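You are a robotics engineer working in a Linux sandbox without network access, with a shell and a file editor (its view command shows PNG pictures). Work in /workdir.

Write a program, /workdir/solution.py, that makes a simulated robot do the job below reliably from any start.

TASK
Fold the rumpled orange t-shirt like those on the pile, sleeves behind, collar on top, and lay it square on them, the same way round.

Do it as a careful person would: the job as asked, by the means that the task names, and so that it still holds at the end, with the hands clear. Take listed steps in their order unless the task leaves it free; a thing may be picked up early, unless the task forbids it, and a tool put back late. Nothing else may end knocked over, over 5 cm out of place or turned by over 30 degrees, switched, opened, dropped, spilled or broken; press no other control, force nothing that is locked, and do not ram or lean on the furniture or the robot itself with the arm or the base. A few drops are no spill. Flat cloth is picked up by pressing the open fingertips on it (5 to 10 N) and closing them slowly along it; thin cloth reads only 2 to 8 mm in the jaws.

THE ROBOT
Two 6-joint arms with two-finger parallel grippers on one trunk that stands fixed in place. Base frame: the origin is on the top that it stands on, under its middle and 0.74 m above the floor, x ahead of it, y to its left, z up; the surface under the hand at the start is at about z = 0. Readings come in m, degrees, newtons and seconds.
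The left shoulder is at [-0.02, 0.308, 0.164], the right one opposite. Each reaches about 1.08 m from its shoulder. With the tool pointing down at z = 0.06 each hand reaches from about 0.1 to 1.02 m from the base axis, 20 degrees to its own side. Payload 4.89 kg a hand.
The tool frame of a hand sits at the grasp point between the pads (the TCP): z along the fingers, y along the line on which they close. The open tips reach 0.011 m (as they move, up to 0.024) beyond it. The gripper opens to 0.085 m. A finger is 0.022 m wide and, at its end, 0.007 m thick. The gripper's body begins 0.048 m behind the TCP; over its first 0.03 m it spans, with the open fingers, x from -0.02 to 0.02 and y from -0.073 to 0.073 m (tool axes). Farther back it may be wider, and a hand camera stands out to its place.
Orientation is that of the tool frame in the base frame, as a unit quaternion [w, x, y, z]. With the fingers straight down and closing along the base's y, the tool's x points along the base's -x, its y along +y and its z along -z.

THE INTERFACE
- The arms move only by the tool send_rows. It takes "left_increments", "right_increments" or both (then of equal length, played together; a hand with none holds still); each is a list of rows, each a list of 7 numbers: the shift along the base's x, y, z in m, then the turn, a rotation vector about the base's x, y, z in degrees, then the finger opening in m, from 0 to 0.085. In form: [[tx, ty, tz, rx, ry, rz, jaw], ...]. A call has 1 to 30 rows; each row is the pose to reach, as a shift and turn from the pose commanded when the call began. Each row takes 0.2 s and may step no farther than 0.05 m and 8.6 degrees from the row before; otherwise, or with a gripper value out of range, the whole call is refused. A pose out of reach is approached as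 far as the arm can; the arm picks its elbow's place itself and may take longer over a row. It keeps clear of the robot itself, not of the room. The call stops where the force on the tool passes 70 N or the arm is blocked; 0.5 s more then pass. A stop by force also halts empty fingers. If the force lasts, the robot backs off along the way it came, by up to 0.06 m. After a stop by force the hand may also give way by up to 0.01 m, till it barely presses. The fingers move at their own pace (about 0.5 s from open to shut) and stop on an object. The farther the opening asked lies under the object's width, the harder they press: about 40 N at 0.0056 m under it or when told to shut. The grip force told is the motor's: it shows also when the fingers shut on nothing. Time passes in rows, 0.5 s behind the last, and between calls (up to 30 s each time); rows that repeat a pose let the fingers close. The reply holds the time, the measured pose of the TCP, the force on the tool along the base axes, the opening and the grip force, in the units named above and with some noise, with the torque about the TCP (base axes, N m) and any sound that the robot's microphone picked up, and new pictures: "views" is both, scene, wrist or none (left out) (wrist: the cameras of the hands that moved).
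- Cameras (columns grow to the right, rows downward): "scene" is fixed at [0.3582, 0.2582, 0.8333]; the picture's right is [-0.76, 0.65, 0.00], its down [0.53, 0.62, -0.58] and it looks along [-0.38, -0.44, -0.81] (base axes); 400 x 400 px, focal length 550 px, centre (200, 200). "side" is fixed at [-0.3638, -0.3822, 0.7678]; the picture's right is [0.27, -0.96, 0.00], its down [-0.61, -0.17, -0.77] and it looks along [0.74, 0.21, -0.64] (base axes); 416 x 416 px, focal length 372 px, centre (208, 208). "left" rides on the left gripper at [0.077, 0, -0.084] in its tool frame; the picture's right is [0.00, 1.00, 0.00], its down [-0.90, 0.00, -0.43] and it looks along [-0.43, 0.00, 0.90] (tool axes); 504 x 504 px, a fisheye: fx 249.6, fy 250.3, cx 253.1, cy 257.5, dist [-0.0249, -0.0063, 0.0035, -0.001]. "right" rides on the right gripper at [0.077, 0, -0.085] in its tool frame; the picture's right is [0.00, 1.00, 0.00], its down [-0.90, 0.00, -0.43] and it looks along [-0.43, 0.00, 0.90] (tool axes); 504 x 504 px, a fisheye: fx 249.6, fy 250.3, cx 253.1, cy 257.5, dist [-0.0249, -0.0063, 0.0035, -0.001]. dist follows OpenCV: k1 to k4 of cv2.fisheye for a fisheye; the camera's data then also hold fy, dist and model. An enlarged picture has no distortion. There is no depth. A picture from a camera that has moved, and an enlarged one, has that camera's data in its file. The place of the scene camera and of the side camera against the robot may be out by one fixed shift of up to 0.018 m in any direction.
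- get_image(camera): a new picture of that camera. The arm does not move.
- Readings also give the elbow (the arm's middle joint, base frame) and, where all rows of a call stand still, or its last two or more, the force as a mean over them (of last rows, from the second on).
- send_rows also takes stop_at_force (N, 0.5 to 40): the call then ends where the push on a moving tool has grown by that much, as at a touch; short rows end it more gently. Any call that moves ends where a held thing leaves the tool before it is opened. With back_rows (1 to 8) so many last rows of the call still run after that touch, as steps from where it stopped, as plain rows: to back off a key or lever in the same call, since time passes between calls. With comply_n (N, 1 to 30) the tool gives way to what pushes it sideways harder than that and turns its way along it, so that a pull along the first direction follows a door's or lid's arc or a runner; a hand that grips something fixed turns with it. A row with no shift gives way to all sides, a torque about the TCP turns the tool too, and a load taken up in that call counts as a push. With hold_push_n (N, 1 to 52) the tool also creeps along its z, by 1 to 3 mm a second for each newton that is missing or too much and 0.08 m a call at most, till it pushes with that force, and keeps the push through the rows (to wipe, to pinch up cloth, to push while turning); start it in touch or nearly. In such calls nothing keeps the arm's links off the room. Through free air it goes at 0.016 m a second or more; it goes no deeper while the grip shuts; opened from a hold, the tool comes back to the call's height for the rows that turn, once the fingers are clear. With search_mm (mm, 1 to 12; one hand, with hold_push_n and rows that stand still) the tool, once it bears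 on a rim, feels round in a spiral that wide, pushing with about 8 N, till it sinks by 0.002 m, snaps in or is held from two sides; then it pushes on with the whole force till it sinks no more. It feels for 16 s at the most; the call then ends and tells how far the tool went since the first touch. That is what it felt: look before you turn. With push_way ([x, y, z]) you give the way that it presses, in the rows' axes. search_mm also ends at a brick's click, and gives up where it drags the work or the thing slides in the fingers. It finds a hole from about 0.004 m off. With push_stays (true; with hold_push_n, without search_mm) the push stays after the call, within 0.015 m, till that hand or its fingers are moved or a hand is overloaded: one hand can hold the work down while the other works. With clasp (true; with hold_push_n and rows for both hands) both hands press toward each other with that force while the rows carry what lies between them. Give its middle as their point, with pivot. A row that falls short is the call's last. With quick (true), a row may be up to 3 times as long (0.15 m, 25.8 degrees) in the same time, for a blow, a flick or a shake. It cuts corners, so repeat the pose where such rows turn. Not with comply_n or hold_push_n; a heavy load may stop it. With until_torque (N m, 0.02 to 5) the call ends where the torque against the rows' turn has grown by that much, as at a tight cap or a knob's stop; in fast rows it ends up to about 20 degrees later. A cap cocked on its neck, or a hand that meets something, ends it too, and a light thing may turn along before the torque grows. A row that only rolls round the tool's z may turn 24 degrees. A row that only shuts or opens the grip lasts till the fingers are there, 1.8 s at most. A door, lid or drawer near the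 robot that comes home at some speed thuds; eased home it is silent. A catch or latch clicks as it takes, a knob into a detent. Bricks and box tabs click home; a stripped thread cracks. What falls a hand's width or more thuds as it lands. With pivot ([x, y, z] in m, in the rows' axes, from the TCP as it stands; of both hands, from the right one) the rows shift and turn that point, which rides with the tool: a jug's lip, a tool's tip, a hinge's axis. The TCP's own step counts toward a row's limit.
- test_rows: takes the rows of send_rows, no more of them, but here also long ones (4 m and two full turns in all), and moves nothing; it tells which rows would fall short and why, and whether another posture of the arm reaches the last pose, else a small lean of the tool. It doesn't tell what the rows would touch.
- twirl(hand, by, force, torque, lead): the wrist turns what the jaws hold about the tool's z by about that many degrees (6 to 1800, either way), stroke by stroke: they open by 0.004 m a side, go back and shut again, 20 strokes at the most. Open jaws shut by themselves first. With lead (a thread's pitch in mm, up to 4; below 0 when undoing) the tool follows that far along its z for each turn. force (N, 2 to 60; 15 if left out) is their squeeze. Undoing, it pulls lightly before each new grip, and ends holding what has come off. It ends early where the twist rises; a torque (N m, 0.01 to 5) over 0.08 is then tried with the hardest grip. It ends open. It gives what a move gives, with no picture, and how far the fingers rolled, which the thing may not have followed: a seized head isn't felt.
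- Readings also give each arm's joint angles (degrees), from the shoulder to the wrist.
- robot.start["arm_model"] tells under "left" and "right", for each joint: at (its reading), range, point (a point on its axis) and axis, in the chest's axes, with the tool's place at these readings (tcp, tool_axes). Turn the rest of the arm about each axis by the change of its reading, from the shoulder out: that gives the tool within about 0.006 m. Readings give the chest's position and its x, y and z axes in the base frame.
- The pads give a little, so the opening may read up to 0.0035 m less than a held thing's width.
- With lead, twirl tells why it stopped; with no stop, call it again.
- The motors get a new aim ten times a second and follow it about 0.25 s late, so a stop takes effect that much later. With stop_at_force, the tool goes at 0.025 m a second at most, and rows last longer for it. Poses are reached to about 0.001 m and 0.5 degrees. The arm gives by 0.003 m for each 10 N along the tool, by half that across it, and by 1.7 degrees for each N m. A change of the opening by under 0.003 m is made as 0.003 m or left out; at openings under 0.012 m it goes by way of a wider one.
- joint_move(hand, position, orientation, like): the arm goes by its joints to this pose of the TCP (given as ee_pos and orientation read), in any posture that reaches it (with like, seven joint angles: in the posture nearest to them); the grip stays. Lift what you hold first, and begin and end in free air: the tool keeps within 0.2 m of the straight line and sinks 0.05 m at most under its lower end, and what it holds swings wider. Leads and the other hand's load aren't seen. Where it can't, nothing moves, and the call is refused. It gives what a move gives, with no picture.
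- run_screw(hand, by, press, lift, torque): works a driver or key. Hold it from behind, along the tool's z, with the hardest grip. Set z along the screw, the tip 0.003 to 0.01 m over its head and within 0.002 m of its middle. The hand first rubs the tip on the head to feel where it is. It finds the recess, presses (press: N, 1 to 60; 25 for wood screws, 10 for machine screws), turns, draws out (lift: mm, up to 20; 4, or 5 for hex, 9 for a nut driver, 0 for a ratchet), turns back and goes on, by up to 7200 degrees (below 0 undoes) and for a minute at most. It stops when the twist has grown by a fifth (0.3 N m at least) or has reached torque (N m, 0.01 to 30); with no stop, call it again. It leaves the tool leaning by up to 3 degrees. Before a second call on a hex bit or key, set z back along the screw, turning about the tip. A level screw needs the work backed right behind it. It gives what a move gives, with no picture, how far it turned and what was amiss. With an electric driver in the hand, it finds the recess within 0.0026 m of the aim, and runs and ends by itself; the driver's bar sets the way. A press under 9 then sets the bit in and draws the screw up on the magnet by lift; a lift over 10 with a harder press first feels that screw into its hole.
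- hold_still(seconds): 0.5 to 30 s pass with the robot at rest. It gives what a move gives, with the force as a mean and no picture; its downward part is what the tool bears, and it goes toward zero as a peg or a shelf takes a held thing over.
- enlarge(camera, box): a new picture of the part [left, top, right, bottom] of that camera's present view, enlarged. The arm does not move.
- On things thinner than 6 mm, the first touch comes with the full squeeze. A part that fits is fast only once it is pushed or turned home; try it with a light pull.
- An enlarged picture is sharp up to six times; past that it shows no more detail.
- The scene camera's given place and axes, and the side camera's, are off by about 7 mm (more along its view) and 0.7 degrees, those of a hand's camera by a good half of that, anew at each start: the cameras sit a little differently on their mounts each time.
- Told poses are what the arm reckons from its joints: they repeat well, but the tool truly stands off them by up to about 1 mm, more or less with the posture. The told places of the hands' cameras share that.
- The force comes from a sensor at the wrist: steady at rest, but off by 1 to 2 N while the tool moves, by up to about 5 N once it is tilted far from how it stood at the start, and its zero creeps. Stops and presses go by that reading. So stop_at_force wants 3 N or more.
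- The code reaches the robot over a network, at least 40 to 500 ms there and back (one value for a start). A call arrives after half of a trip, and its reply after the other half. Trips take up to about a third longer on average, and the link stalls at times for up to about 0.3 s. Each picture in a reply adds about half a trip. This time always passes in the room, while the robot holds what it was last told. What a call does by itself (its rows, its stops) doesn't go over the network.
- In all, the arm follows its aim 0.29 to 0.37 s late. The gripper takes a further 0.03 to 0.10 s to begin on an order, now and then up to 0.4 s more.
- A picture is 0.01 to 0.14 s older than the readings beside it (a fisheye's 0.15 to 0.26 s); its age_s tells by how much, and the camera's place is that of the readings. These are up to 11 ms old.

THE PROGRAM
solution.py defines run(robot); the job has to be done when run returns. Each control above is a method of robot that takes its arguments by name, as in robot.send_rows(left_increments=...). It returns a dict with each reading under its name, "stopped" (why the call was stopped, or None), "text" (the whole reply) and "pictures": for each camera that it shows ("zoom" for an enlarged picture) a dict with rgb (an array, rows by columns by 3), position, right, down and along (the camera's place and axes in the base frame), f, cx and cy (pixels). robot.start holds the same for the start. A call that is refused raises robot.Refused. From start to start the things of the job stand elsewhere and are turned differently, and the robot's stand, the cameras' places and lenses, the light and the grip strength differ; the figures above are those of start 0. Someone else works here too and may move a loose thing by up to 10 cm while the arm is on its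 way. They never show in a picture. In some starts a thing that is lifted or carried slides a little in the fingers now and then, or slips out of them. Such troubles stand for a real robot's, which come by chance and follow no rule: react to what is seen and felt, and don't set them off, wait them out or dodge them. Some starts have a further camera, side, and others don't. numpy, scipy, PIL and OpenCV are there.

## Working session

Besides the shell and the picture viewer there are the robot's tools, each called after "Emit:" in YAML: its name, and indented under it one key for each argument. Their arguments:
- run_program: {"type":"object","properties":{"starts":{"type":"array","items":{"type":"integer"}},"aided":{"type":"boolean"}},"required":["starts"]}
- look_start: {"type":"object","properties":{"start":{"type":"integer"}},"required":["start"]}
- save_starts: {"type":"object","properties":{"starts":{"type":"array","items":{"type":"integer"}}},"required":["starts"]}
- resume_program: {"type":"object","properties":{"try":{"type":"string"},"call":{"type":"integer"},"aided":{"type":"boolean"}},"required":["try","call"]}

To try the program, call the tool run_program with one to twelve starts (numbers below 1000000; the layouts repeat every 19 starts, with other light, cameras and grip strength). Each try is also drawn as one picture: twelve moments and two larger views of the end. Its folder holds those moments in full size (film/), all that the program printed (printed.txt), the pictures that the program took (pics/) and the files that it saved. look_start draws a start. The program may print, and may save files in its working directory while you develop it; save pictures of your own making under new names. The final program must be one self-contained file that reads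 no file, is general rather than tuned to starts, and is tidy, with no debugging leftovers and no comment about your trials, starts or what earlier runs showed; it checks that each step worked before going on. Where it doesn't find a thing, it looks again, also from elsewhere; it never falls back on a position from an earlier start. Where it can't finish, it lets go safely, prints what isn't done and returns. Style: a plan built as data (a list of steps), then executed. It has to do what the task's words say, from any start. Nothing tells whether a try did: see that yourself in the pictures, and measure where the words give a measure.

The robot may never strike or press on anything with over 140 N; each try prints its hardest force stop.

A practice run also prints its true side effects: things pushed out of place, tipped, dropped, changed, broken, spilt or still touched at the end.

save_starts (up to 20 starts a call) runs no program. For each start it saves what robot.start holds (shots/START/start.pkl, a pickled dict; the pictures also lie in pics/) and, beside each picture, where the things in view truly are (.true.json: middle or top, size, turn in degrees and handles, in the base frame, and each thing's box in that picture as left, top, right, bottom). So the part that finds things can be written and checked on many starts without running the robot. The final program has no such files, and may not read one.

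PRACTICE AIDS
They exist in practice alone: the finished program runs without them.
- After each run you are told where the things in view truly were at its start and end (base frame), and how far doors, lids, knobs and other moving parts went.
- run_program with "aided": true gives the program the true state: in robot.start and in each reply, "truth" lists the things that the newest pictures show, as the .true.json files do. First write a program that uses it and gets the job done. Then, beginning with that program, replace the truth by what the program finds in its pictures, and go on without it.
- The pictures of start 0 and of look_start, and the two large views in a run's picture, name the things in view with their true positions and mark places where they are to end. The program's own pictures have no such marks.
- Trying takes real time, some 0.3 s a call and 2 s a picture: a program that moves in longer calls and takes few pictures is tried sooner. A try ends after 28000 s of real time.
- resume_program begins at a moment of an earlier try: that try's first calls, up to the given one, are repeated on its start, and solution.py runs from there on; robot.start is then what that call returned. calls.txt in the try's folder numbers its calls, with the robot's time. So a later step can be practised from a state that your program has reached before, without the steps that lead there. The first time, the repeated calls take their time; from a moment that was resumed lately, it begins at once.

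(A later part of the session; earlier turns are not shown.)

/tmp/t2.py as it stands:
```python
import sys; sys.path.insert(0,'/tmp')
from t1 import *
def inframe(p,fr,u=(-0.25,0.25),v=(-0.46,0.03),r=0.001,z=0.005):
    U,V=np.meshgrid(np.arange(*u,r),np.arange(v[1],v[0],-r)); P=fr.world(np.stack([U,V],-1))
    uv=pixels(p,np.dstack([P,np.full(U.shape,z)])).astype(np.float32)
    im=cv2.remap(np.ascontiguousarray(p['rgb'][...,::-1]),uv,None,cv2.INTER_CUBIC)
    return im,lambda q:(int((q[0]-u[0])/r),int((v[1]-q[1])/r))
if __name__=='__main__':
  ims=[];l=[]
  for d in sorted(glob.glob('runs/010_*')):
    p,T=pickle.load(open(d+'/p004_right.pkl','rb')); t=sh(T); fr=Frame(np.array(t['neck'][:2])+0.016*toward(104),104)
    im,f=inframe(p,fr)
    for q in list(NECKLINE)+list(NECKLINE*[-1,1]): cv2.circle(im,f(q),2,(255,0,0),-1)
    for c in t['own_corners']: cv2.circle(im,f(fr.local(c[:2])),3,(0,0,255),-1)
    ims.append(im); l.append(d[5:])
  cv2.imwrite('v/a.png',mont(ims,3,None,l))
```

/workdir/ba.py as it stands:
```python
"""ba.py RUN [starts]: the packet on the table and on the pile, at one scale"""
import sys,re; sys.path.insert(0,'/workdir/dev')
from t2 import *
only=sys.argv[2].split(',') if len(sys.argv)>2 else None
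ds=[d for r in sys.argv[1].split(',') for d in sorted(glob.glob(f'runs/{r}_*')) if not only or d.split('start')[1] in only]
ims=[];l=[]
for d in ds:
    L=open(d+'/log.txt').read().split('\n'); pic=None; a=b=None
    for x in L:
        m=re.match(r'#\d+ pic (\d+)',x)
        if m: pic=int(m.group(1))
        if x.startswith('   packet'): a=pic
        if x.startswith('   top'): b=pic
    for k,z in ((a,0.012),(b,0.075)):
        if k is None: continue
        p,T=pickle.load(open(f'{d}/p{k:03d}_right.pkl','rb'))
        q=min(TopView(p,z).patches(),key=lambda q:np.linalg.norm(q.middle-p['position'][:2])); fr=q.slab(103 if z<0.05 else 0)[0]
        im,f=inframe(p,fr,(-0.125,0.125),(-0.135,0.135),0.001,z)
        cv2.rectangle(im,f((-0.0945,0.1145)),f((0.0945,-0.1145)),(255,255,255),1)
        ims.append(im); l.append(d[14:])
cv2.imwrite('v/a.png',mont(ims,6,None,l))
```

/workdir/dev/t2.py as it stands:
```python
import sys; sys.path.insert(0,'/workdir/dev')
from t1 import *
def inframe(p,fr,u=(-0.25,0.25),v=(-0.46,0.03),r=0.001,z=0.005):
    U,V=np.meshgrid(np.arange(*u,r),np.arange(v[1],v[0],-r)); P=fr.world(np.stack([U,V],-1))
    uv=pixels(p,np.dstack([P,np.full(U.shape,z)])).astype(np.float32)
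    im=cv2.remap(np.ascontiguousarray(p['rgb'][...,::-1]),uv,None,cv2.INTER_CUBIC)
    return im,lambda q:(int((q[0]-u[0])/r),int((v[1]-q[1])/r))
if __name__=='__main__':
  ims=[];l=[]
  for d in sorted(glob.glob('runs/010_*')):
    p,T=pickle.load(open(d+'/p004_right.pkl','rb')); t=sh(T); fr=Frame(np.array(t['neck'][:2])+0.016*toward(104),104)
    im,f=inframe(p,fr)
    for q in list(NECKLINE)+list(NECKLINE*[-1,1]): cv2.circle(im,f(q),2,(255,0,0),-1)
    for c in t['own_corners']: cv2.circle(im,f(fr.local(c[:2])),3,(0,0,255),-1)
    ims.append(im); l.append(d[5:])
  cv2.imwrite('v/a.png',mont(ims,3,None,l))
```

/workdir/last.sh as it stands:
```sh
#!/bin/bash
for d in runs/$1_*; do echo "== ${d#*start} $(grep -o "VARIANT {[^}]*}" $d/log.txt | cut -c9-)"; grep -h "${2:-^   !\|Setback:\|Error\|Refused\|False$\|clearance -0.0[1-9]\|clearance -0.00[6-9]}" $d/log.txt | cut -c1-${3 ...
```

Emit:
run_program:
  starts: [152,153,154,155,157,159,160,163,165,166,167,168]
  aided: true

```text
start 152: the program ran to its end; ended at 240 s after 95 calls; force stops 0; side effects: none; picture: runs/035_start152/film.png
truly, at the start (base frame, m): orange t-shirt middle [0.213, -0.163, 0.026], its own corners (two of the hem, then the upper outer ends) [[0.222, -0.146, 0.001], [0.16, -0.172, 0.001], [0.122, -0.189, 0.005], [0.295, -0.107, 0.001]], the middle of its top edge [0.099, -0.148, 0.001], 24% lying open; yellow plug middle [0.164, 0.022, 0.008], turned -90.0 degrees; folded orange t-shirt middle [0.121, -0.683, 0.052], turned -106.0 degrees
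truly, at the end (base frame, m): orange t-shirt middle [0.119, -0.683, 0.078], its own corners (two of the hem, then the upper outer ends) [[0.237, -0.637, 0.069], [0.192, -0.741, 0.08], [0.155, -0.747, 0.073], [0.142, -0.635, 0.081]], the middle of its top edge [0.226, -0.7, 0.066], 25% lying open; folded orange t-shirt middle [0.122, -0.693, 0.052], turned -106.0 degrees; folded orange t-shirt middle [0.131, -0.7, 0.031], turned -105.0 degrees; folded orange t-shirt middle [0.127, -0.697, 0.01], turned -105.0 degrees; yellow plug middle [0.164, 0.13, 0.008], turned -90.0 degrees; white plug middle [0.166, 0.174, 0.008], turned -90.0 degrees; yellow plug middle [0.164, 0.022, 0.008], turned -90.0 degrees; yellow lead middle [0.13, 0.076, 0.003]; wiring chart middle [0.497, 0.38, 0.133], turned -90.0 degrees; white plug middle [0.166, 0.282, 0.008], turned -90.0 degrees; white lead middle [0.13, 0.229, 0.003]

start 153: the program ran to its end; ended at 604 s after 241 calls; force stops 0; side effects: none; picture: runs/035_start153/film.png
truly, at the start (base frame, m): orange t-shirt middle [0.15, -0.148, 0.026], its own corners (two of the hem, then the upper outer ends) [[0.162, -0.133, 0.001], [0.096, -0.146, 0.001], [0.055, -0.154, 0.005], [0.241, -0.11, 0.001]], the middle of its top edge [0.041, -0.109, 0.001], 24% lying open; yellow plug middle [0.164, 0.022, 0.008], turned -90.0 degrees; folded orange t-shirt middle [0.153, -0.624, 0.052], turned -79.0 degrees; yellow plug middle [0.164, 0.13, 0.008], turned -90.0 degrees; folded orange t-shirt middle [0.165, -0.619, 0.031], turned -78.0 degrees; yellow lead middle [0.13, 0.076, 0.003]; folded orange t-shirt middle [0.158, -0.615, 0.01], turned -80.0 degrees; white plug middle [0.166, 0.174, 0.008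], turned -90.0 degrees; wiring chart middle [0.497, 0.38, 0.133], turned -90.0 degrees
truly, at the end (base frame, m): orange t-shirt middle [0.322, -0.079, 0.012], its own corners (two of the hem, then the upper outer ends) [[0.101, -0.129, 0.009], [0.17, -0.208, 0.002], [0.459, -0.141, 0.001], [0.346, -0.003, 0.001]], the middle of its top edge [0.452, -0.001, 0.04], 48% lying open; yellow plug middle [0.164, 0.13, 0.008], turned -90.0 degrees; white plug middle [0.166, 0.174, 0.008], turned -90.0 degrees; yellow plug middle [0.164, 0.022, 0.008], turned -90.0 degrees; yellow lead middle [0.13, 0.076, 0.003]; wiring chart middle [0.497, 0.38, 0.133], turned -90.0 degrees; white plug middle [0.166, 0.282, 0.008], turned -90.0 degrees; white lead middle [0.13, 0.229, 0.003]

start 154: the program ran to its end; ended at 576 s after 225 calls; force stops 0; side effects: none; picture: runs/035_start154/film.png
truly, at the start (base frame, m): orange t-shirt middle [0.255, -0.074, 0.026], its own corners (two of the hem, then the upper outer ends) [[0.261, -0.056, 0.001], [0.204, -0.091, 0.001], [0.168, -0.113, 0.005], [0.327, -0.006, 0.001]], the middle of its top edge [0.14, -0.076, 0.001], 24% lying open; yellow plug middle [0.214, 0.072, 0.008], turned -90.0 degrees; folded orange t-shirt middle [0.146, -0.652, 0.052], turned -75.0 degrees; folded orange t-shirt middle [0.158, -0.649, 0.031], turned -74.0 degrees; yellow plug middle [0.214, 0.18, 0.008], turned -90.0 degrees; yellow lead middle [0.18, 0.126, 0.003]; folded orange t-shirt middle [0.151, -0.643, 0.01], turned -77.0 degrees; white plug middle [0.217, 0.224, 0.008], turned -90.0 degrees
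truly, at the end (base frame, m): orange t-shirt middle [0.364, -0.084, 0.006], its own corners (two of the hem, then the upper outer ends) [[0.534, -0.234, 0.005], [0.248, -0.292, 0.002], [0.13, -0.076, 0.007], [0.498, -0.018, 0.027]], the middle of its top edge [0.382, -0.093, 0.006], 64% lying open; yellow plug middle [0.214, 0.072, 0.008], turned -90.0 degrees; yellow plug middle [0.214, 0.18, 0.008], turned -90.0 degrees; white plug middle [0.217, 0.224, 0.008], turned -90.0 degrees; yellow lead middle [0.18, 0.126, 0.003]; white lead middle [0.18, 0.279, 0.003]; white plug middle [0.217, 0.332, 0.008], turned -90.0 degrees; wiring chart middle [0.547, 0.43, 0.133], turned -90.0 degrees

start 155: the program ran to its end; ended at 248 s after 99 calls; force stops 0; side effects: none; picture: runs/035_start155/film.png
truly, at the start (base frame, m): orange t-shirt middle [0.122, -0.167, 0.026], its own corners (two of the hem, then the upper outer ends) [[0.125, -0.148, 0.001], [0.076, -0.193, 0.001], [0.045, -0.222, 0.005], [0.18, -0.087, 0.001]], the middle of its top edge [0.01, -0.191, 0.001], 24% lying open; folded orange t-shirt middle [0.17, -0.738, 0.052], turned -104.0 degrees; folded orange t-shirt middle [0.179, -0.748, 0.031], turned -103.0 degrees; folded orange t-shirt middle [0.174, -0.739, 0.01], turned -105.0 degrees; wiring chart middle [0.497, 0.33, 0.133], turned -90.0 degrees; yellow plug middle [0.164, -0.028, 0.008], turned -90.0 degrees
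truly, at the end (base frame, m): orange t-shirt middle [0.169, -0.745, 0.078], its own corners (two of the hem, then the upper outer ends) [[0.264, -0.724, 0.067], [0.225, -0.792, 0.083], [0.188, -0.804, 0.079], [0.199, -0.702, 0.088]], the middle of its top edge [0.28, -0.775, 0.063], 26% lying open; folded orange t-shirt middle [0.173, -0.741, 0.052], turned -104.0 degrees; folded orange t-shirt middle [0.182, -0.75, 0.031], turned -103.0 degrees; folded orange t-shirt middle [0.178, -0.749, 0.01], turned -103.0 degrees; wiring chart middle [0.497, 0.33, 0.133], turned -90.0 degrees; white plug middle [0.167, 0.124, 0.008], turned -90.0 degrees; yellow plug middle [0.164, 0.08, 0.008], turned -90.0 degrees; white plug middle [0.167, 0.232, 0.008], turned -90.0 degrees; white lead middle [0.13, 0.179, 0.003]; yellow plug middle [0.164, -0.028, 0.008], turned -90.0 degrees; yellow lead middle [0.13, 0.026, 0.003]

start 157: the program ran to its end; ended at 266 s after 96 calls; force stops 0; side effects: none; picture: runs/035_start157/film.png
truly, at the start (base frame, m): orange t-shirt middle [0.124, -0.205, 0.026], its own corners (two of the hem, then the upper outer ends) [[0.137, -0.191, 0.001], [0.07, -0.2, 0.001], [0.029, -0.205, 0.005], [0.217, -0.173, 0.001]], the middle of its top edge [0.018, -0.16, 0.001], 24% lying open; yellow plug middle [0.164, 0.022, 0.008], turned -90.0 degrees; yellow plug middle [0.164, 0.13, 0.008], turned -90.0 degrees
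truly, at the end (base frame, m): orange t-shirt middle [0.097, -0.651, 0.077], its own corners (two of the hem, then the upper outer ends) [[0.179, -0.621, 0.073], [0.152, -0.696, 0.087], [0.139, -0.704, 0.074], [0.12, -0.632, 0.071]], the middle of its top edge [0.211, -0.679, 0.061], 26% lying open; folded orange t-shirt middle [0.097, -0.653, 0.052], turned -104.0 degrees; yellow plug middle [0.164, 0.13, 0.008], turned -90.0 degrees; folded orange t-shirt middle [0.106, -0.661, 0.031], turned -103.0 degrees; white plug middle [0.167, 0.174, 0.008], turned -90.0 degrees; yellow plug middle [0.164, 0.022, 0.008], turned -90.0 degrees; folded orange t-shirt middle [0.104, -0.66, 0.01], turned -104.0 degrees; yellow lead middle [0.13, 0.076, 0.003]; wiring chart middle [0.497, 0.38, 0.133], turned -90.0 degrees; white plug middle [0.167, 0.282, 0.008], turned -90.0 degrees; white lead middle [0.13, 0.229, 0.003]

start 159: the program ran to its end; ended at 672 s after 250 calls; force stops 0; side effects: none; picture: runs/035_start159/film.png
truly, at the start (base frame, m): orange t-shirt middle [0.217, -0.18, 0.026], its own corners (two of the hem, then the upper outer ends) [[0.227, -0.164, 0.001], [0.164, -0.186, 0.001], [0.124, -0.2, 0.005], [0.302, -0.13, 0.001]], the middle of its top edge [0.104, -0.158, 0.001], 23% lying open; yellow plug middle [0.164, 0.022, 0.008], turned -90.0 degrees; yellow plug middle [0.164, 0.13, 0.008], turned -90.0 degrees; folded orange t-shirt middle [0.063, -0.622, 0.052], turned -89.0 degrees; yellow lead middle [0.13, 0.076, 0.003]
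truly, at the end (base frame, m): orange t-shirt middle [0.32, -0.237, 0.006], its own corners (two of the hem, then the upper outer ends) [[0.524, -0.406, 0.003], [0.239, -0.469, 0.021], [0.162, -0.207, 0.001], [0.459, -0.12, 0.001]], the middle of its top edge [0.257, -0.049, 0.002], 88% lying open; yellow plug middle [0.164, 0.13, 0.008], turned -90.0 degrees; white plug middle [0.167, 0.174, 0.008], turned -90.0 degrees; yellow plug middle [0.164, 0.022, 0.008], turned -90.0 degrees; yellow lead middle [0.13, 0.076, 0.003]; folded orange t-shirt middle [0.061, -0.633, 0.052], turned -91.0 degrees; wiring chart middle [0.497, 0.38, 0.133], turned -90.0 degrees; white plug middle [0.167, 0.282, 0.008], turned -90.0 degrees; folded orange t-shirt middle [0.071, -0.636, 0.031], turned -90.0 degrees; white lead middle [0.13, 0.229, 0.003]; folded orange t-shirt middle [0.069, -0.636, 0.01], turned -90.0 degrees

start 160: the program ran to its end; ended at 238 s after 97 calls; force stops 0; side effects: none; picture: runs/035_start160/film.png
truly, at the start (base frame, m): orange t-shirt middle [0.249, -0.133, 0.026], its own corners (two of the hem, then the upper outer ends) [[0.262, -0.12, 0.001], [0.195, -0.127, 0.001], [0.154, -0.132, 0.005], [0.343, -0.103, 0.001]], the middle of its top edge [0.144, -0.086, 0.001], 24% lying open; yellow plug middle [0.214, 0.072, 0.008], turned -90.0 degrees; yellow lead middle [0.18, 0.126, 0.003]; yellow plug middle [0.214, 0.18, 0.008], turned -90.0 degrees
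truly, at the end (base frame, m): orange t-shirt middle [0.169, -0.624, 0.076], its own corners (two of the hem, then the upper outer ends) [[0.238, -0.539, 0.064], [0.259, -0.655, 0.067], [0.192, -0.658, 0.081], [0.183, -0.581, 0.075]], the middle of its top edge [0.282, -0.604, 0.064], 29% lying open; folded orange t-shirt middle [0.17, -0.621, 0.052], turned -79.0 degrees; folded orange t-shirt middle [0.182, -0.614, 0.031], turned -78.0 degrees; yellow plug middle [0.214, 0.072, 0.008], turned -90.0 degrees; yellow plug middle [0.214, 0.18, 0.008], turned -90.0 degrees; white plug middle [0.216, 0.224, 0.008], turned -90.0 degrees; folded orange t-shirt middle [0.179, -0.613, 0.01], turned -79.0 degrees; yellow lead middle [0.18, 0.126, 0.003]; white lead middle [0.18, 0.279, 0.003]; white plug middle [0.216, 0.332, 0.008], turned -90.0 degrees; wiring chart middle [0.547, 0.43, 0.133], turned -90.0 degrees

start 163: the program ran to its end; ended at 237 s after 99 calls; force stops 0; side effects: none; picture: runs/035_start163/film.png
truly, at the start (base frame, m): orange t-shirt middle [0.182, -0.215, 0.026], its own corners (two of the hem, then the upper outer ends) [[0.188, -0.197, 0.001], [0.131, -0.233, 0.001], [0.096, -0.256, 0.005], [0.253, -0.147, 0.001]], the middle of its top edge [0.067, -0.219, 0.001], 24% lying open; yellow plug middle [0.164, 0.022, 0.008], turned -90.0 degrees; folded orange t-shirt middle [0.076, -0.643, 0.052], turned -70.0 degrees; yellow plug middle [0.164, 0.13, 0.008], turned -90.0 degrees; folded orange t-shirt middle [0.087, -0.643, 0.031], turned -69.0 degrees; wiring chart middle [0.497, 0.38, 0.133], turned -90.0 degrees; yellow lead middle [0.13, 0.076, 0.003]; white plug middle [0.166, 0.174, 0.008], turned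 -90.0 degrees; folded orange t-shirt middle [0.08, -0.638, 0.01], turned -72.0 degrees
truly, at the end (base frame, m): orange t-shirt middle [0.07, -0.657, 0.077], its own corners (two of the hem, then the upper outer ends) [[0.128, -0.58, 0.067], [0.168, -0.676, 0.067], [0.09, -0.696, 0.071], [0.056, -0.614, 0.076]], the middle of its top edge [0.178, -0.62, 0.064], 27% lying open; yellow plug middle [0.164, 0.13, 0.008], turned -90.0 degrees; white plug middle [0.166, 0.174, 0.008], turned -90.0 degrees; yellow plug middle [0.164, 0.022, 0.008], turned -90.0 degrees; folded orange t-shirt middle [0.074, -0.654, 0.052], turned -69.0 degrees; folded orange t-shirt middle [0.085, -0.654, 0.031], turned -68.0 degrees; wiring chart middle [0.497, 0.38, 0.133], turned -90.0 degrees; yellow lead middle [0.13, 0.076, 0.003]; white plug middle [0.166, 0.282, 0.008], turned -90.0 degrees; folded orange t-shirt middle [0.083, -0.653, 0.01], turned -69.0 degrees; white lead middle [0.13, 0.229, 0.003]

start 165: the program ran to its end; ended at 623 s after 228 calls; force stops 0; side effects: none; picture: runs/035_start165/film.png
truly, at the start (base frame, m): orange t-shirt middle [0.267, -0.086, 0.026], its own corners (two of the hem, then the upper outer ends) [[0.272, -0.068, 0.001], [0.217, -0.105, 0.001], [0.182, -0.129, 0.005], [0.336, -0.015, 0.001]], the middle of its top edge [0.152, -0.094, 0.001], 24% lying open; folded orange t-shirt middle [0.159, -0.631, 0.052], turned -98.0 degrees; folded orange t-shirt middle [0.169, -0.64, 0.031], turned -97.0 degrees; folded orange t-shirt middle [0.163, -0.636, 0.01], turned -100.0 degrees; yellow plug middle [0.214, 0.072, 0.008], turned -90.0 degrees; yellow plug middle [0.214, 0.18, 0.008], turned -90.0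 degrees; yellow lead middle [0.18, 0.126, 0.003]
truly, at the end (base frame, m): orange t-shirt middle [0.342, -0.088, 0.01], its own corners (two of the hem, then the upper outer ends) [[0.52, -0.231, 0.002], [0.227, -0.288, 0.013], [0.109, -0.088, 0.004], [0.523, 0.019, 0.019]], the middle of its top edge [0.334, -0.089, 0.006], 61% lying open; yellow plug middle [0.214, 0.072, 0.008], turned -90.0 degrees; yellow plug middle [0.214, 0.18, 0.008], turned -90.0 degrees; white plug middle [0.216, 0.224, 0.008], turned -90.0 degrees; yellow lead middle [0.18, 0.126, 0.003]; white lead middle [0.18, 0.279, 0.003]; white plug middle [0.216, 0.332, 0.008], turned -90.0 degrees; wiring chart middle [0.547, 0.43, 0.133], turned -90.0 degrees

start 166: the program ran to its end; ended at 435 s after 174 calls; force stops 0; side effects: none; picture: runs/035_start166/film.png
truly, at the start (base frame, m): orange t-shirt middle [0.109, -0.175, 0.026], its own corners (two of the hem, then the upper outer ends) [[0.114, -0.157, 0.001], [0.059, -0.194, 0.001], [0.024, -0.218, 0.005], [0.179, -0.105, 0.001]], the middle of its top edge [-0.006, -0.181, 0.001], 24% lying open; yellow plug middle [0.164, 0.022, 0.008], turned -90.0 degrees; yellow plug middle [0.164, 0.13, 0.008], turned -90.0 degrees; yellow lead middle [0.13, 0.076, 0.003]; folded orange t-shirt middle [0.143, -0.638, 0.052], turned -86.0 degrees; white plug middle [0.166, 0.174, 0.008], turned -90.0 degrees; folded orange t-shirt middle [0.156, -0.635, 0.031], turned -85.0 degrees
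truly, at the end (base frame, m): orange t-shirt middle [0.323, -0.046, 0.012], its own corners (two of the hem, then the upper outer ends) [[0.188, -0.185, 0.002], [0.09, -0.08, 0.01], [0.296, -0.038, 0.001], [0.43, -0.143, 0.012]], the middle of its top edge [0.486, 0.037, 0.012], 45% lying open; yellow plug middle [0.164, 0.13, 0.008], turned -90.0 degrees; white plug middle [0.166, 0.174, 0.008], turned -90.0 degrees; yellow plug middle [0.164, 0.022, 0.008], turned -90.0 degrees; yellow lead middle [0.13, 0.076, 0.003]; wiring chart middle [0.497, 0.38, 0.133], turned -90.0 degrees; white plug middle [0.166, 0.282, 0.008], turned -90.0 degrees; white lead middle [0.13, 0.229, 0.003]

start 167: the program ran to its end; ended at 390 s after 165 calls; force stops 0; side effects: none; picture: runs/035_start167/film.png
truly, at the start (base frame, m): orange t-shirt middle [0.164, -0.159, 0.026], its own corners (two of the hem, then the upper outer ends) [[0.175, -0.144, 0.001], [0.11, -0.16, 0.001], [0.069, -0.17, 0.005], [0.253, -0.117, 0.001]], the middle of its top edge [0.053, -0.125, 0.001], 24% lying open; yellow plug middle [0.214, 0.072, 0.008], turned -90.0 degrees; folded orange t-shirt middle [0.194, -0.648, 0.052], turned -69.0 degrees; yellow lead middle [0.18, 0.126, 0.003]; yellow plug middle [0.214, 0.18, 0.008], turned -90.0 degrees; folded orange t-shirt middle [0.204, -0.649, 0.031], turned -67.0 degrees
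truly, at the end (base frame, m): orange t-shirt middle [0.363, -0.106, 0.008], its own corners (two of the hem, then the upper outer ends) [[0.27, -0.327, 0.004], [0.556, -0.253, 0.002], [0.526, 0.02, 0.006], [0.117, -0.081, 0.006]], the middle of its top edge [0.324, 0.008, 0.002], 72% lying open; yellow plug middle [0.214, 0.072, 0.008], turned -90.0 degrees; yellow plug middle [0.214, 0.18, 0.008], turned -90.0 degrees; white plug middle [0.216, 0.224, 0.008], turned -90.0 degrees; yellow lead middle [0.18, 0.126, 0.003]; white lead middle [0.18, 0.279, 0.003]; white plug middle [0.216, 0.332, 0.008], turned -90.0 degrees; wiring chart middle [0.547, 0.43, 0.133], turned -90.0 degrees

start 168: the program ran to its end; ended at 383 s after 165 calls; force stops 0; side effects: none; picture: runs/035_start168/film.png
truly, at the start (base frame, m): orange t-shirt middle [0.24, -0.134, 0.026], its own corners (two of the hem, then the upper outer ends) [[0.252, -0.119, 0.001], [0.187, -0.135, 0.001], [0.146, -0.145, 0.005], [0.33, -0.092, 0.001]], the middle of its top edge [0.13, -0.101, 0.001], 24% lying open; folded orange t-shirt middle [0.226, -0.602, 0.052], turned -71.0 degrees; yellow plug middle [0.214, 0.072, 0.008], turned -90.0 degrees; folded orange t-shirt middle [0.237, -0.601, 0.031], turned -70.0 degrees; folded orange t-shirt middle [0.23, -0.596, 0.01], turned -73.0 degrees; yellow plug middle [0.214, 0.18, 0.008], turned -90.0 degrees; yellow lead middle [0.18, 0.126, 0.003]
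truly, at the end (base frame, m): orange t-shirt middle [0.36, -0.101, 0.008], its own corners (two of the hem, then the upper outer ends) [[0.258, -0.328, 0.002], [0.554, -0.248, 0.003], [0.512, 0.032, 0.022], [0.107, -0.063, 0.009]], the middle of its top edge [0.344, -0.084, 0.006], 69% lying open; yellow plug middle [0.214, 0.072, 0.008], turned -90.0 degrees; yellow plug middle [0.214, 0.18, 0.008], turned -90.0 degrees; white plug middle [0.217, 0.224, 0.008], turned -90.0 degrees; yellow lead middle [0.18, 0.126, 0.003]; white lead middle [0.18, 0.279, 0.003]; white plug middle [0.217, 0.332, 0.008], turned -90.0 degrees; wiring chart middle [0.547, 0.43, 0.133], turned -90.0 degrees
```

```bash
cd /workdir; ./last.sh 035 'VARIANT\|^   !\|Setback:\|Error\|Refused\|False$\|clearance -0.0[1-9]\|Not done\|   top\|   packet\|   home\|shake again\|trail' 130 | grep -v "stops so far"; python3 ba.py 035
```

```text
== 152 {'off': 0}
VARIANT {'off': 0}
   trail 0.410
   packet [ 0.004 -0.123] -0.3 [0.175 0.215] 0.94
   packet [ 0.004 -0.119] -0.3 [0.175 0.215] 0.94
   top [-0.106 -0.109] [0.088 0.116] pile [0.089 0.105] print [-0.002  0.007]
   home [ 0.002 -0.003] -1
== 153 {'off': 1}
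VARIANT {'off': 1}
   trail 0.386
   packet [ 0.003 -0.124] -0.3 [0.18  0.217] 0.95
   packet [ 0.003 -0.123] -0.3 [0.18  0.217] 0.94
   top [-0.095 -0.109] [0.101 0.123] pile [0.088 0.104] print [0.008 0.021]
   trail 0.334
STEP shake again False
   trail 0.390
STEP shake again False
   trail 0.448
STEP shake again False
   trail 0.372
STEP shake again False
   trail 0.354
STEP shake again True
== 154 {'off': 1}
VARIANT {'off': 1}
   trail 0.401
   packet [-0.002 -0.123] -3.1 [0.186 0.212] 0.96
   packet [-0.001 -0.123] -3.1 [0.186 0.212] 0.96
   top [-0.092 -0.103] [0.103 0.117] pile [0.088 0.103] print [-0.002  0.017]
   trail 0.341
STEP shake again False
   trail 0.396
STEP shake again False
   trail 0.379
STEP shake again True
== 155 {'off': 0}
VARIANT {'off': 0}
   trail 0.413
   packet [ 0.002 -0.123] 1.1 [0.168 0.214] 0.95
   packet [ 0.002 -0.121] 1.2 [0.169 0.214] 0.95
   top [-0.083 -0.105] [0.092 0.117] pile [0.088 0.104] print [0.012 0.017]
   home [ 0.004 -0.002] 0
== 157 {'off': 0}
VARIANT {'off': 0}
   trail 0.384
   packet [ 0.001 -0.124] 1.0 [0.168 0.218] 0.96
   packet [ 0.001 -0.124] 1.0 [0.168 0.217] 0.96
   top [-0.088 -0.109] [0.086 0.122] pile [0.088 0.104] print [0.008 0.024]
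   home [ 0.002 -0.004] 2
== 159 {'off': 0}
VARIANT {'off': 0}
   trail 0.387
   packet [ 0.011 -0.121] 2.4 [0.176 0.22 ] 0.94
   packet [ 0.011 -0.121] 2.2 [0.177 0.22 ] 0.94
   top [-0.086 -0.105] [0.086 0.119] pile [0.087 0.104] print [0.013 0.024]
STEP lay the shirt on the pile False
Setback: the shirt is not to be seen
   trail 0.328
Setback: the shirt does not come open
STEP shake the shirt out False
   trail 0.367
STEP spread it face down False
   trail 0.432
STEP spread it face down False
   trail 0.362
STEP spread it face down False
Not done: spread it face down; fold the far side in; fold the near side in; fold the hem up; slide the pile out to both hands; lay
== 160 {'off': 0}
VARIANT {'off': 0}
   trail 0.415
   packet [ 0.003 -0.128] 1.4 [0.192 0.214] 0.97
   packet [ 0.003 -0.124] 1.5 [0.192 0.214] 0.96
   top [-0.102 -0.106] [0.099 0.121] pile [0.088 0.105] print [0.011 0.017]
   home [ 0.003 -0.004] 2
== 163 {'off': 0}
VARIANT {'off': 0}
   trail 0.410
   packet [ 0.005 -0.125] -0.7 [0.177 0.216] 0.94
   packet [ 0.006 -0.119] -0.6 [0.178 0.215] 0.94
   top [-0.09  -0.108] [0.096 0.121] pile [0.088 0.105] print [0.003 0.016]
   home [ 0.002 -0.006] 2
== 165 {'off': 1}
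VARIANT {'off': 1}
   trail 0.384
   packet [-0.002 -0.123] -1.3 [0.178 0.213] 0.95
   ! right hand out of reach, approached as far as the arm can: row 17 (row 17: the arm would meet the robot's body; short by 0.01
Setback: an arm did not get through: too little room
STEP slide the pile out to both hands False
   packet [-0.002 -0.123] -1.1 [0.179 0.21 ] 0.96
   packet [-0.002 -0.123] -1.3 [0.178 0.212] 0.96
   top [-0.091 -0.105] [0.093 0.122] pile [0.087 0.111] print [0.004 0.011]
   trail 0.295
Setback: the shirt does not come open
STEP shake again False
   trail 0.416
STEP shake again False
   trail 0.428
STEP shake again False
   trail 0.425
STEP shake again True
== 166 {'off': 1}
VARIANT {'off': 1}
   trail 0.410
   packet [ 0.003 -0.117] -0.3 [0.167 0.21 ] 0.95
   packet [ 0.004 -0.116] -0.3 [0.166 0.21 ] 0.95
   top [-0.082 -0.099] [0.093 0.117] pile [0.087 0.103] print [0.01  0.022]
   trail 0.299
Setback: the shirt does not come open
STEP shake again False
   trail 0.382
STEP shake again False
   trail 0.393
STEP shake again True
== 167 {'off': 1}
VARIANT {'off': 1}
   trail 0.398
   packet [ 0.002 -0.127] -0.2 [0.187 0.212] 0.95
   packet [ 0.002 -0.126] -0.1 [0.187 0.213] 0.95
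   top [-0.096 -0.104] [0.098 0.118] pile [0.087 0.103] print [-0.     0.021]
   trail 0.353
STEP shake again False
   trail 0.418
STEP shake again True
== 168 {'off': 1}
VARIANT {'off': 1}
   trail 0.386
   packet [ 0.003 -0.124] -0.7 [0.182 0.211] 0.96
   packet [ 0.003 -0.122] -0.6 [0.181 0.21 ] 0.96
   top [-0.094 -0.099] [0.092 0.117] pile [0.086 0.102] print [0.008 0.02 ]
   trail 0.357
STEP shake again False
   trail 0.415
STEP shake again True
```

View /workdir/v/a.png

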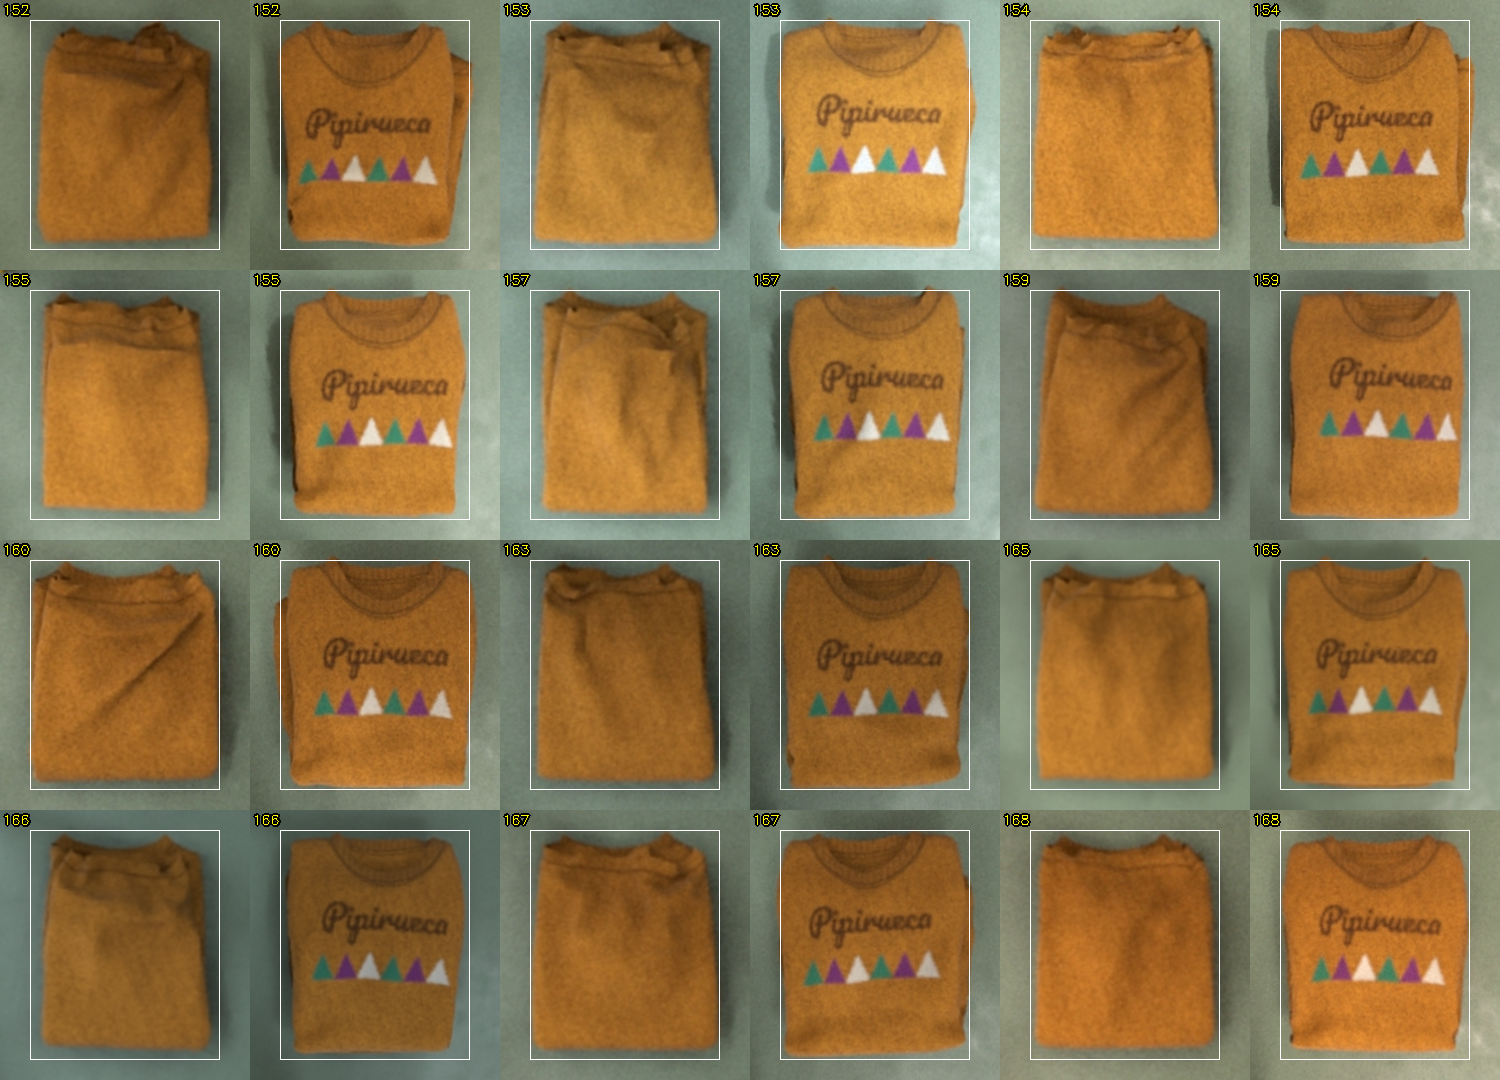

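```bash
cd /workdir; ls; wc -l src/*; cat mk.sh; cat src/a_head.py src/f_plan.py
```

```text
ba.py
cmp.py
dev
fin.py
grid.py
last.sh
mk.sh
mont.py
pics
pv.py
rp.py
runs
rv.py
rw.py
seq.py
shots
show.py
sl.py
solution.py
src
src_v1
src_v2
src_v3
src_v4
st.py
start0
states
tz.py
v
var.sh
   40 src/a_head.py
  108 src/b_arm.py
  347 src/c_move.py
  204 src/d_see.py
  476 src/e_job.py
   62 src/f_plan.py
 1237 total
#!/bin/bash
# usage: mk.sh exp [state pickles]  -> solution.py from src + dev/exp.py + dev/tail.py
cd /workdir; e=$1; shift; cat src/[a-y]_*.py dev/$e.py dev/tail.py > solution.py
[ $# -gt 0 ] && python3 -c "
import sys,pickle,base64
print('STATES=%r'%base64.b64encode(pickle.dumps([pickle.load(open(f,'rb')) for f in sys.argv[1:]])))" "$@" >> solution.py
exit 0
"""Fold the rumpled orange t-shirt like those on the pile and lay it square on top of them.

Lengths are in metres and angles in degrees, in the robot's base frame.
"""
from contextlib import suppress
from dataclasses import dataclass, field, replace
from itertools import combinations, permutations, product

import cv2
import numpy as np
from scipy import ndimage
from scipy.optimize import least_squares
from scipy.spatial.transform import Rotation

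HANDS = ("left", "right")


class Setback(Exception):
    """A step did not turn out as it should."""


def unit(v):
    return np.asarray(v, float) / np.linalg.norm(v)


def heading(v):
    return float(np.degrees(np.arctan2(v[1], v[0])))


def toward(angle):
    return np.array([np.cos(np.radians(angle)), np.sin(np.radians(angle))])


def nearest_turn(angle, reference, period=360):
    return (angle - reference + period / 2) % period - period / 2 + reference


def at(xy, z):
    return np.array([xy[0], xy[1], z], float)



# ---------------------------------------------------------------- the plan

@dataclass
class Step:
    """Something to do, the test of its result, and the test of whether it can be tried again after a setback."""
    name: str
    act: callable
    done: callable = lambda job: True
    repeatable: callable = None


PLAN = [
    Step("survey the table and the pile", Job.survey),
    Step("make room on the table", Job.make_room),
    Step("shake the shirt out", Job.shake_out, Job.hem_shows),
    Step("spread it face down", Job.spread, Job.lies_flat, lambda job: job.hem_shows() and not job.cloth.face_up),
    Step("fold the far side in", lambda job: job.fold_side(1), lambda job: job.sides_folded(1), Job.lies_long),
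    Step("fold the near side in", lambda job: job.fold_side(-1), lambda job: job.sides_folded(-1, 1), lambda job: job.sides_folded(1)),
    Step("fold the hem up", Job.fold_up, Job.is_packet, lambda job: job.sides_folded(-1, 1)),
    Step("slide the pile out to both hands", Job.fetch_pile, Job.pile_at_hand, Job.is_packet),
    Step("lay the shirt on the pile", Job.stack, Job.lies_square, Job.pile_at_hand),
    Step("slide the pile back", Job.return_pile, Job.pile_is_home),
    Step("take the hands clear", Job.withdraw),
]
GIVING_UP = [Job.make_room, Job.withdraw]
AFRESH, TRIES_A_STEP, SETBACKS = 1, 3, 12


def attempt(job, action, *tests):
    """Runs an action and its tests, and tells whether all went well."""
    try:
        action(job)
        return all(test(job) for test in tests)
    except (Setback, ValueError, job.robot.Refused) as trouble:
        print("Setback:", trouble)
        return False


def execute(job):
    index = tries = setbacks = 0
    while index < len(PLAN) and setbacks < SETBACKS:
        step = PLAN[index]
        ok = attempt(job, step.act, step.done)
        print("STEP", step.name, ok)  # DEV
        if ok:
            job.robot.mark(job, index)  # DEV
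            index, tries, job.arms.room.caution = index + 1, 0, 0.0
            continue
        tries, setbacks = tries + 1, setbacks + 1
        attempt(job, Job.recover)
        if step.repeatable and (tries == TRIES_A_STEP or not attempt(job, Job.look, step.repeatable)):
            index, tries = AFRESH, 0
    if index < len(PLAN):
        for action in GIVING_UP:
            attempt(job, action)
        print("Not done:", "; ".join(step.name for step in PLAN[index:]))


def run(robot):
    execute(Job(robot))
```

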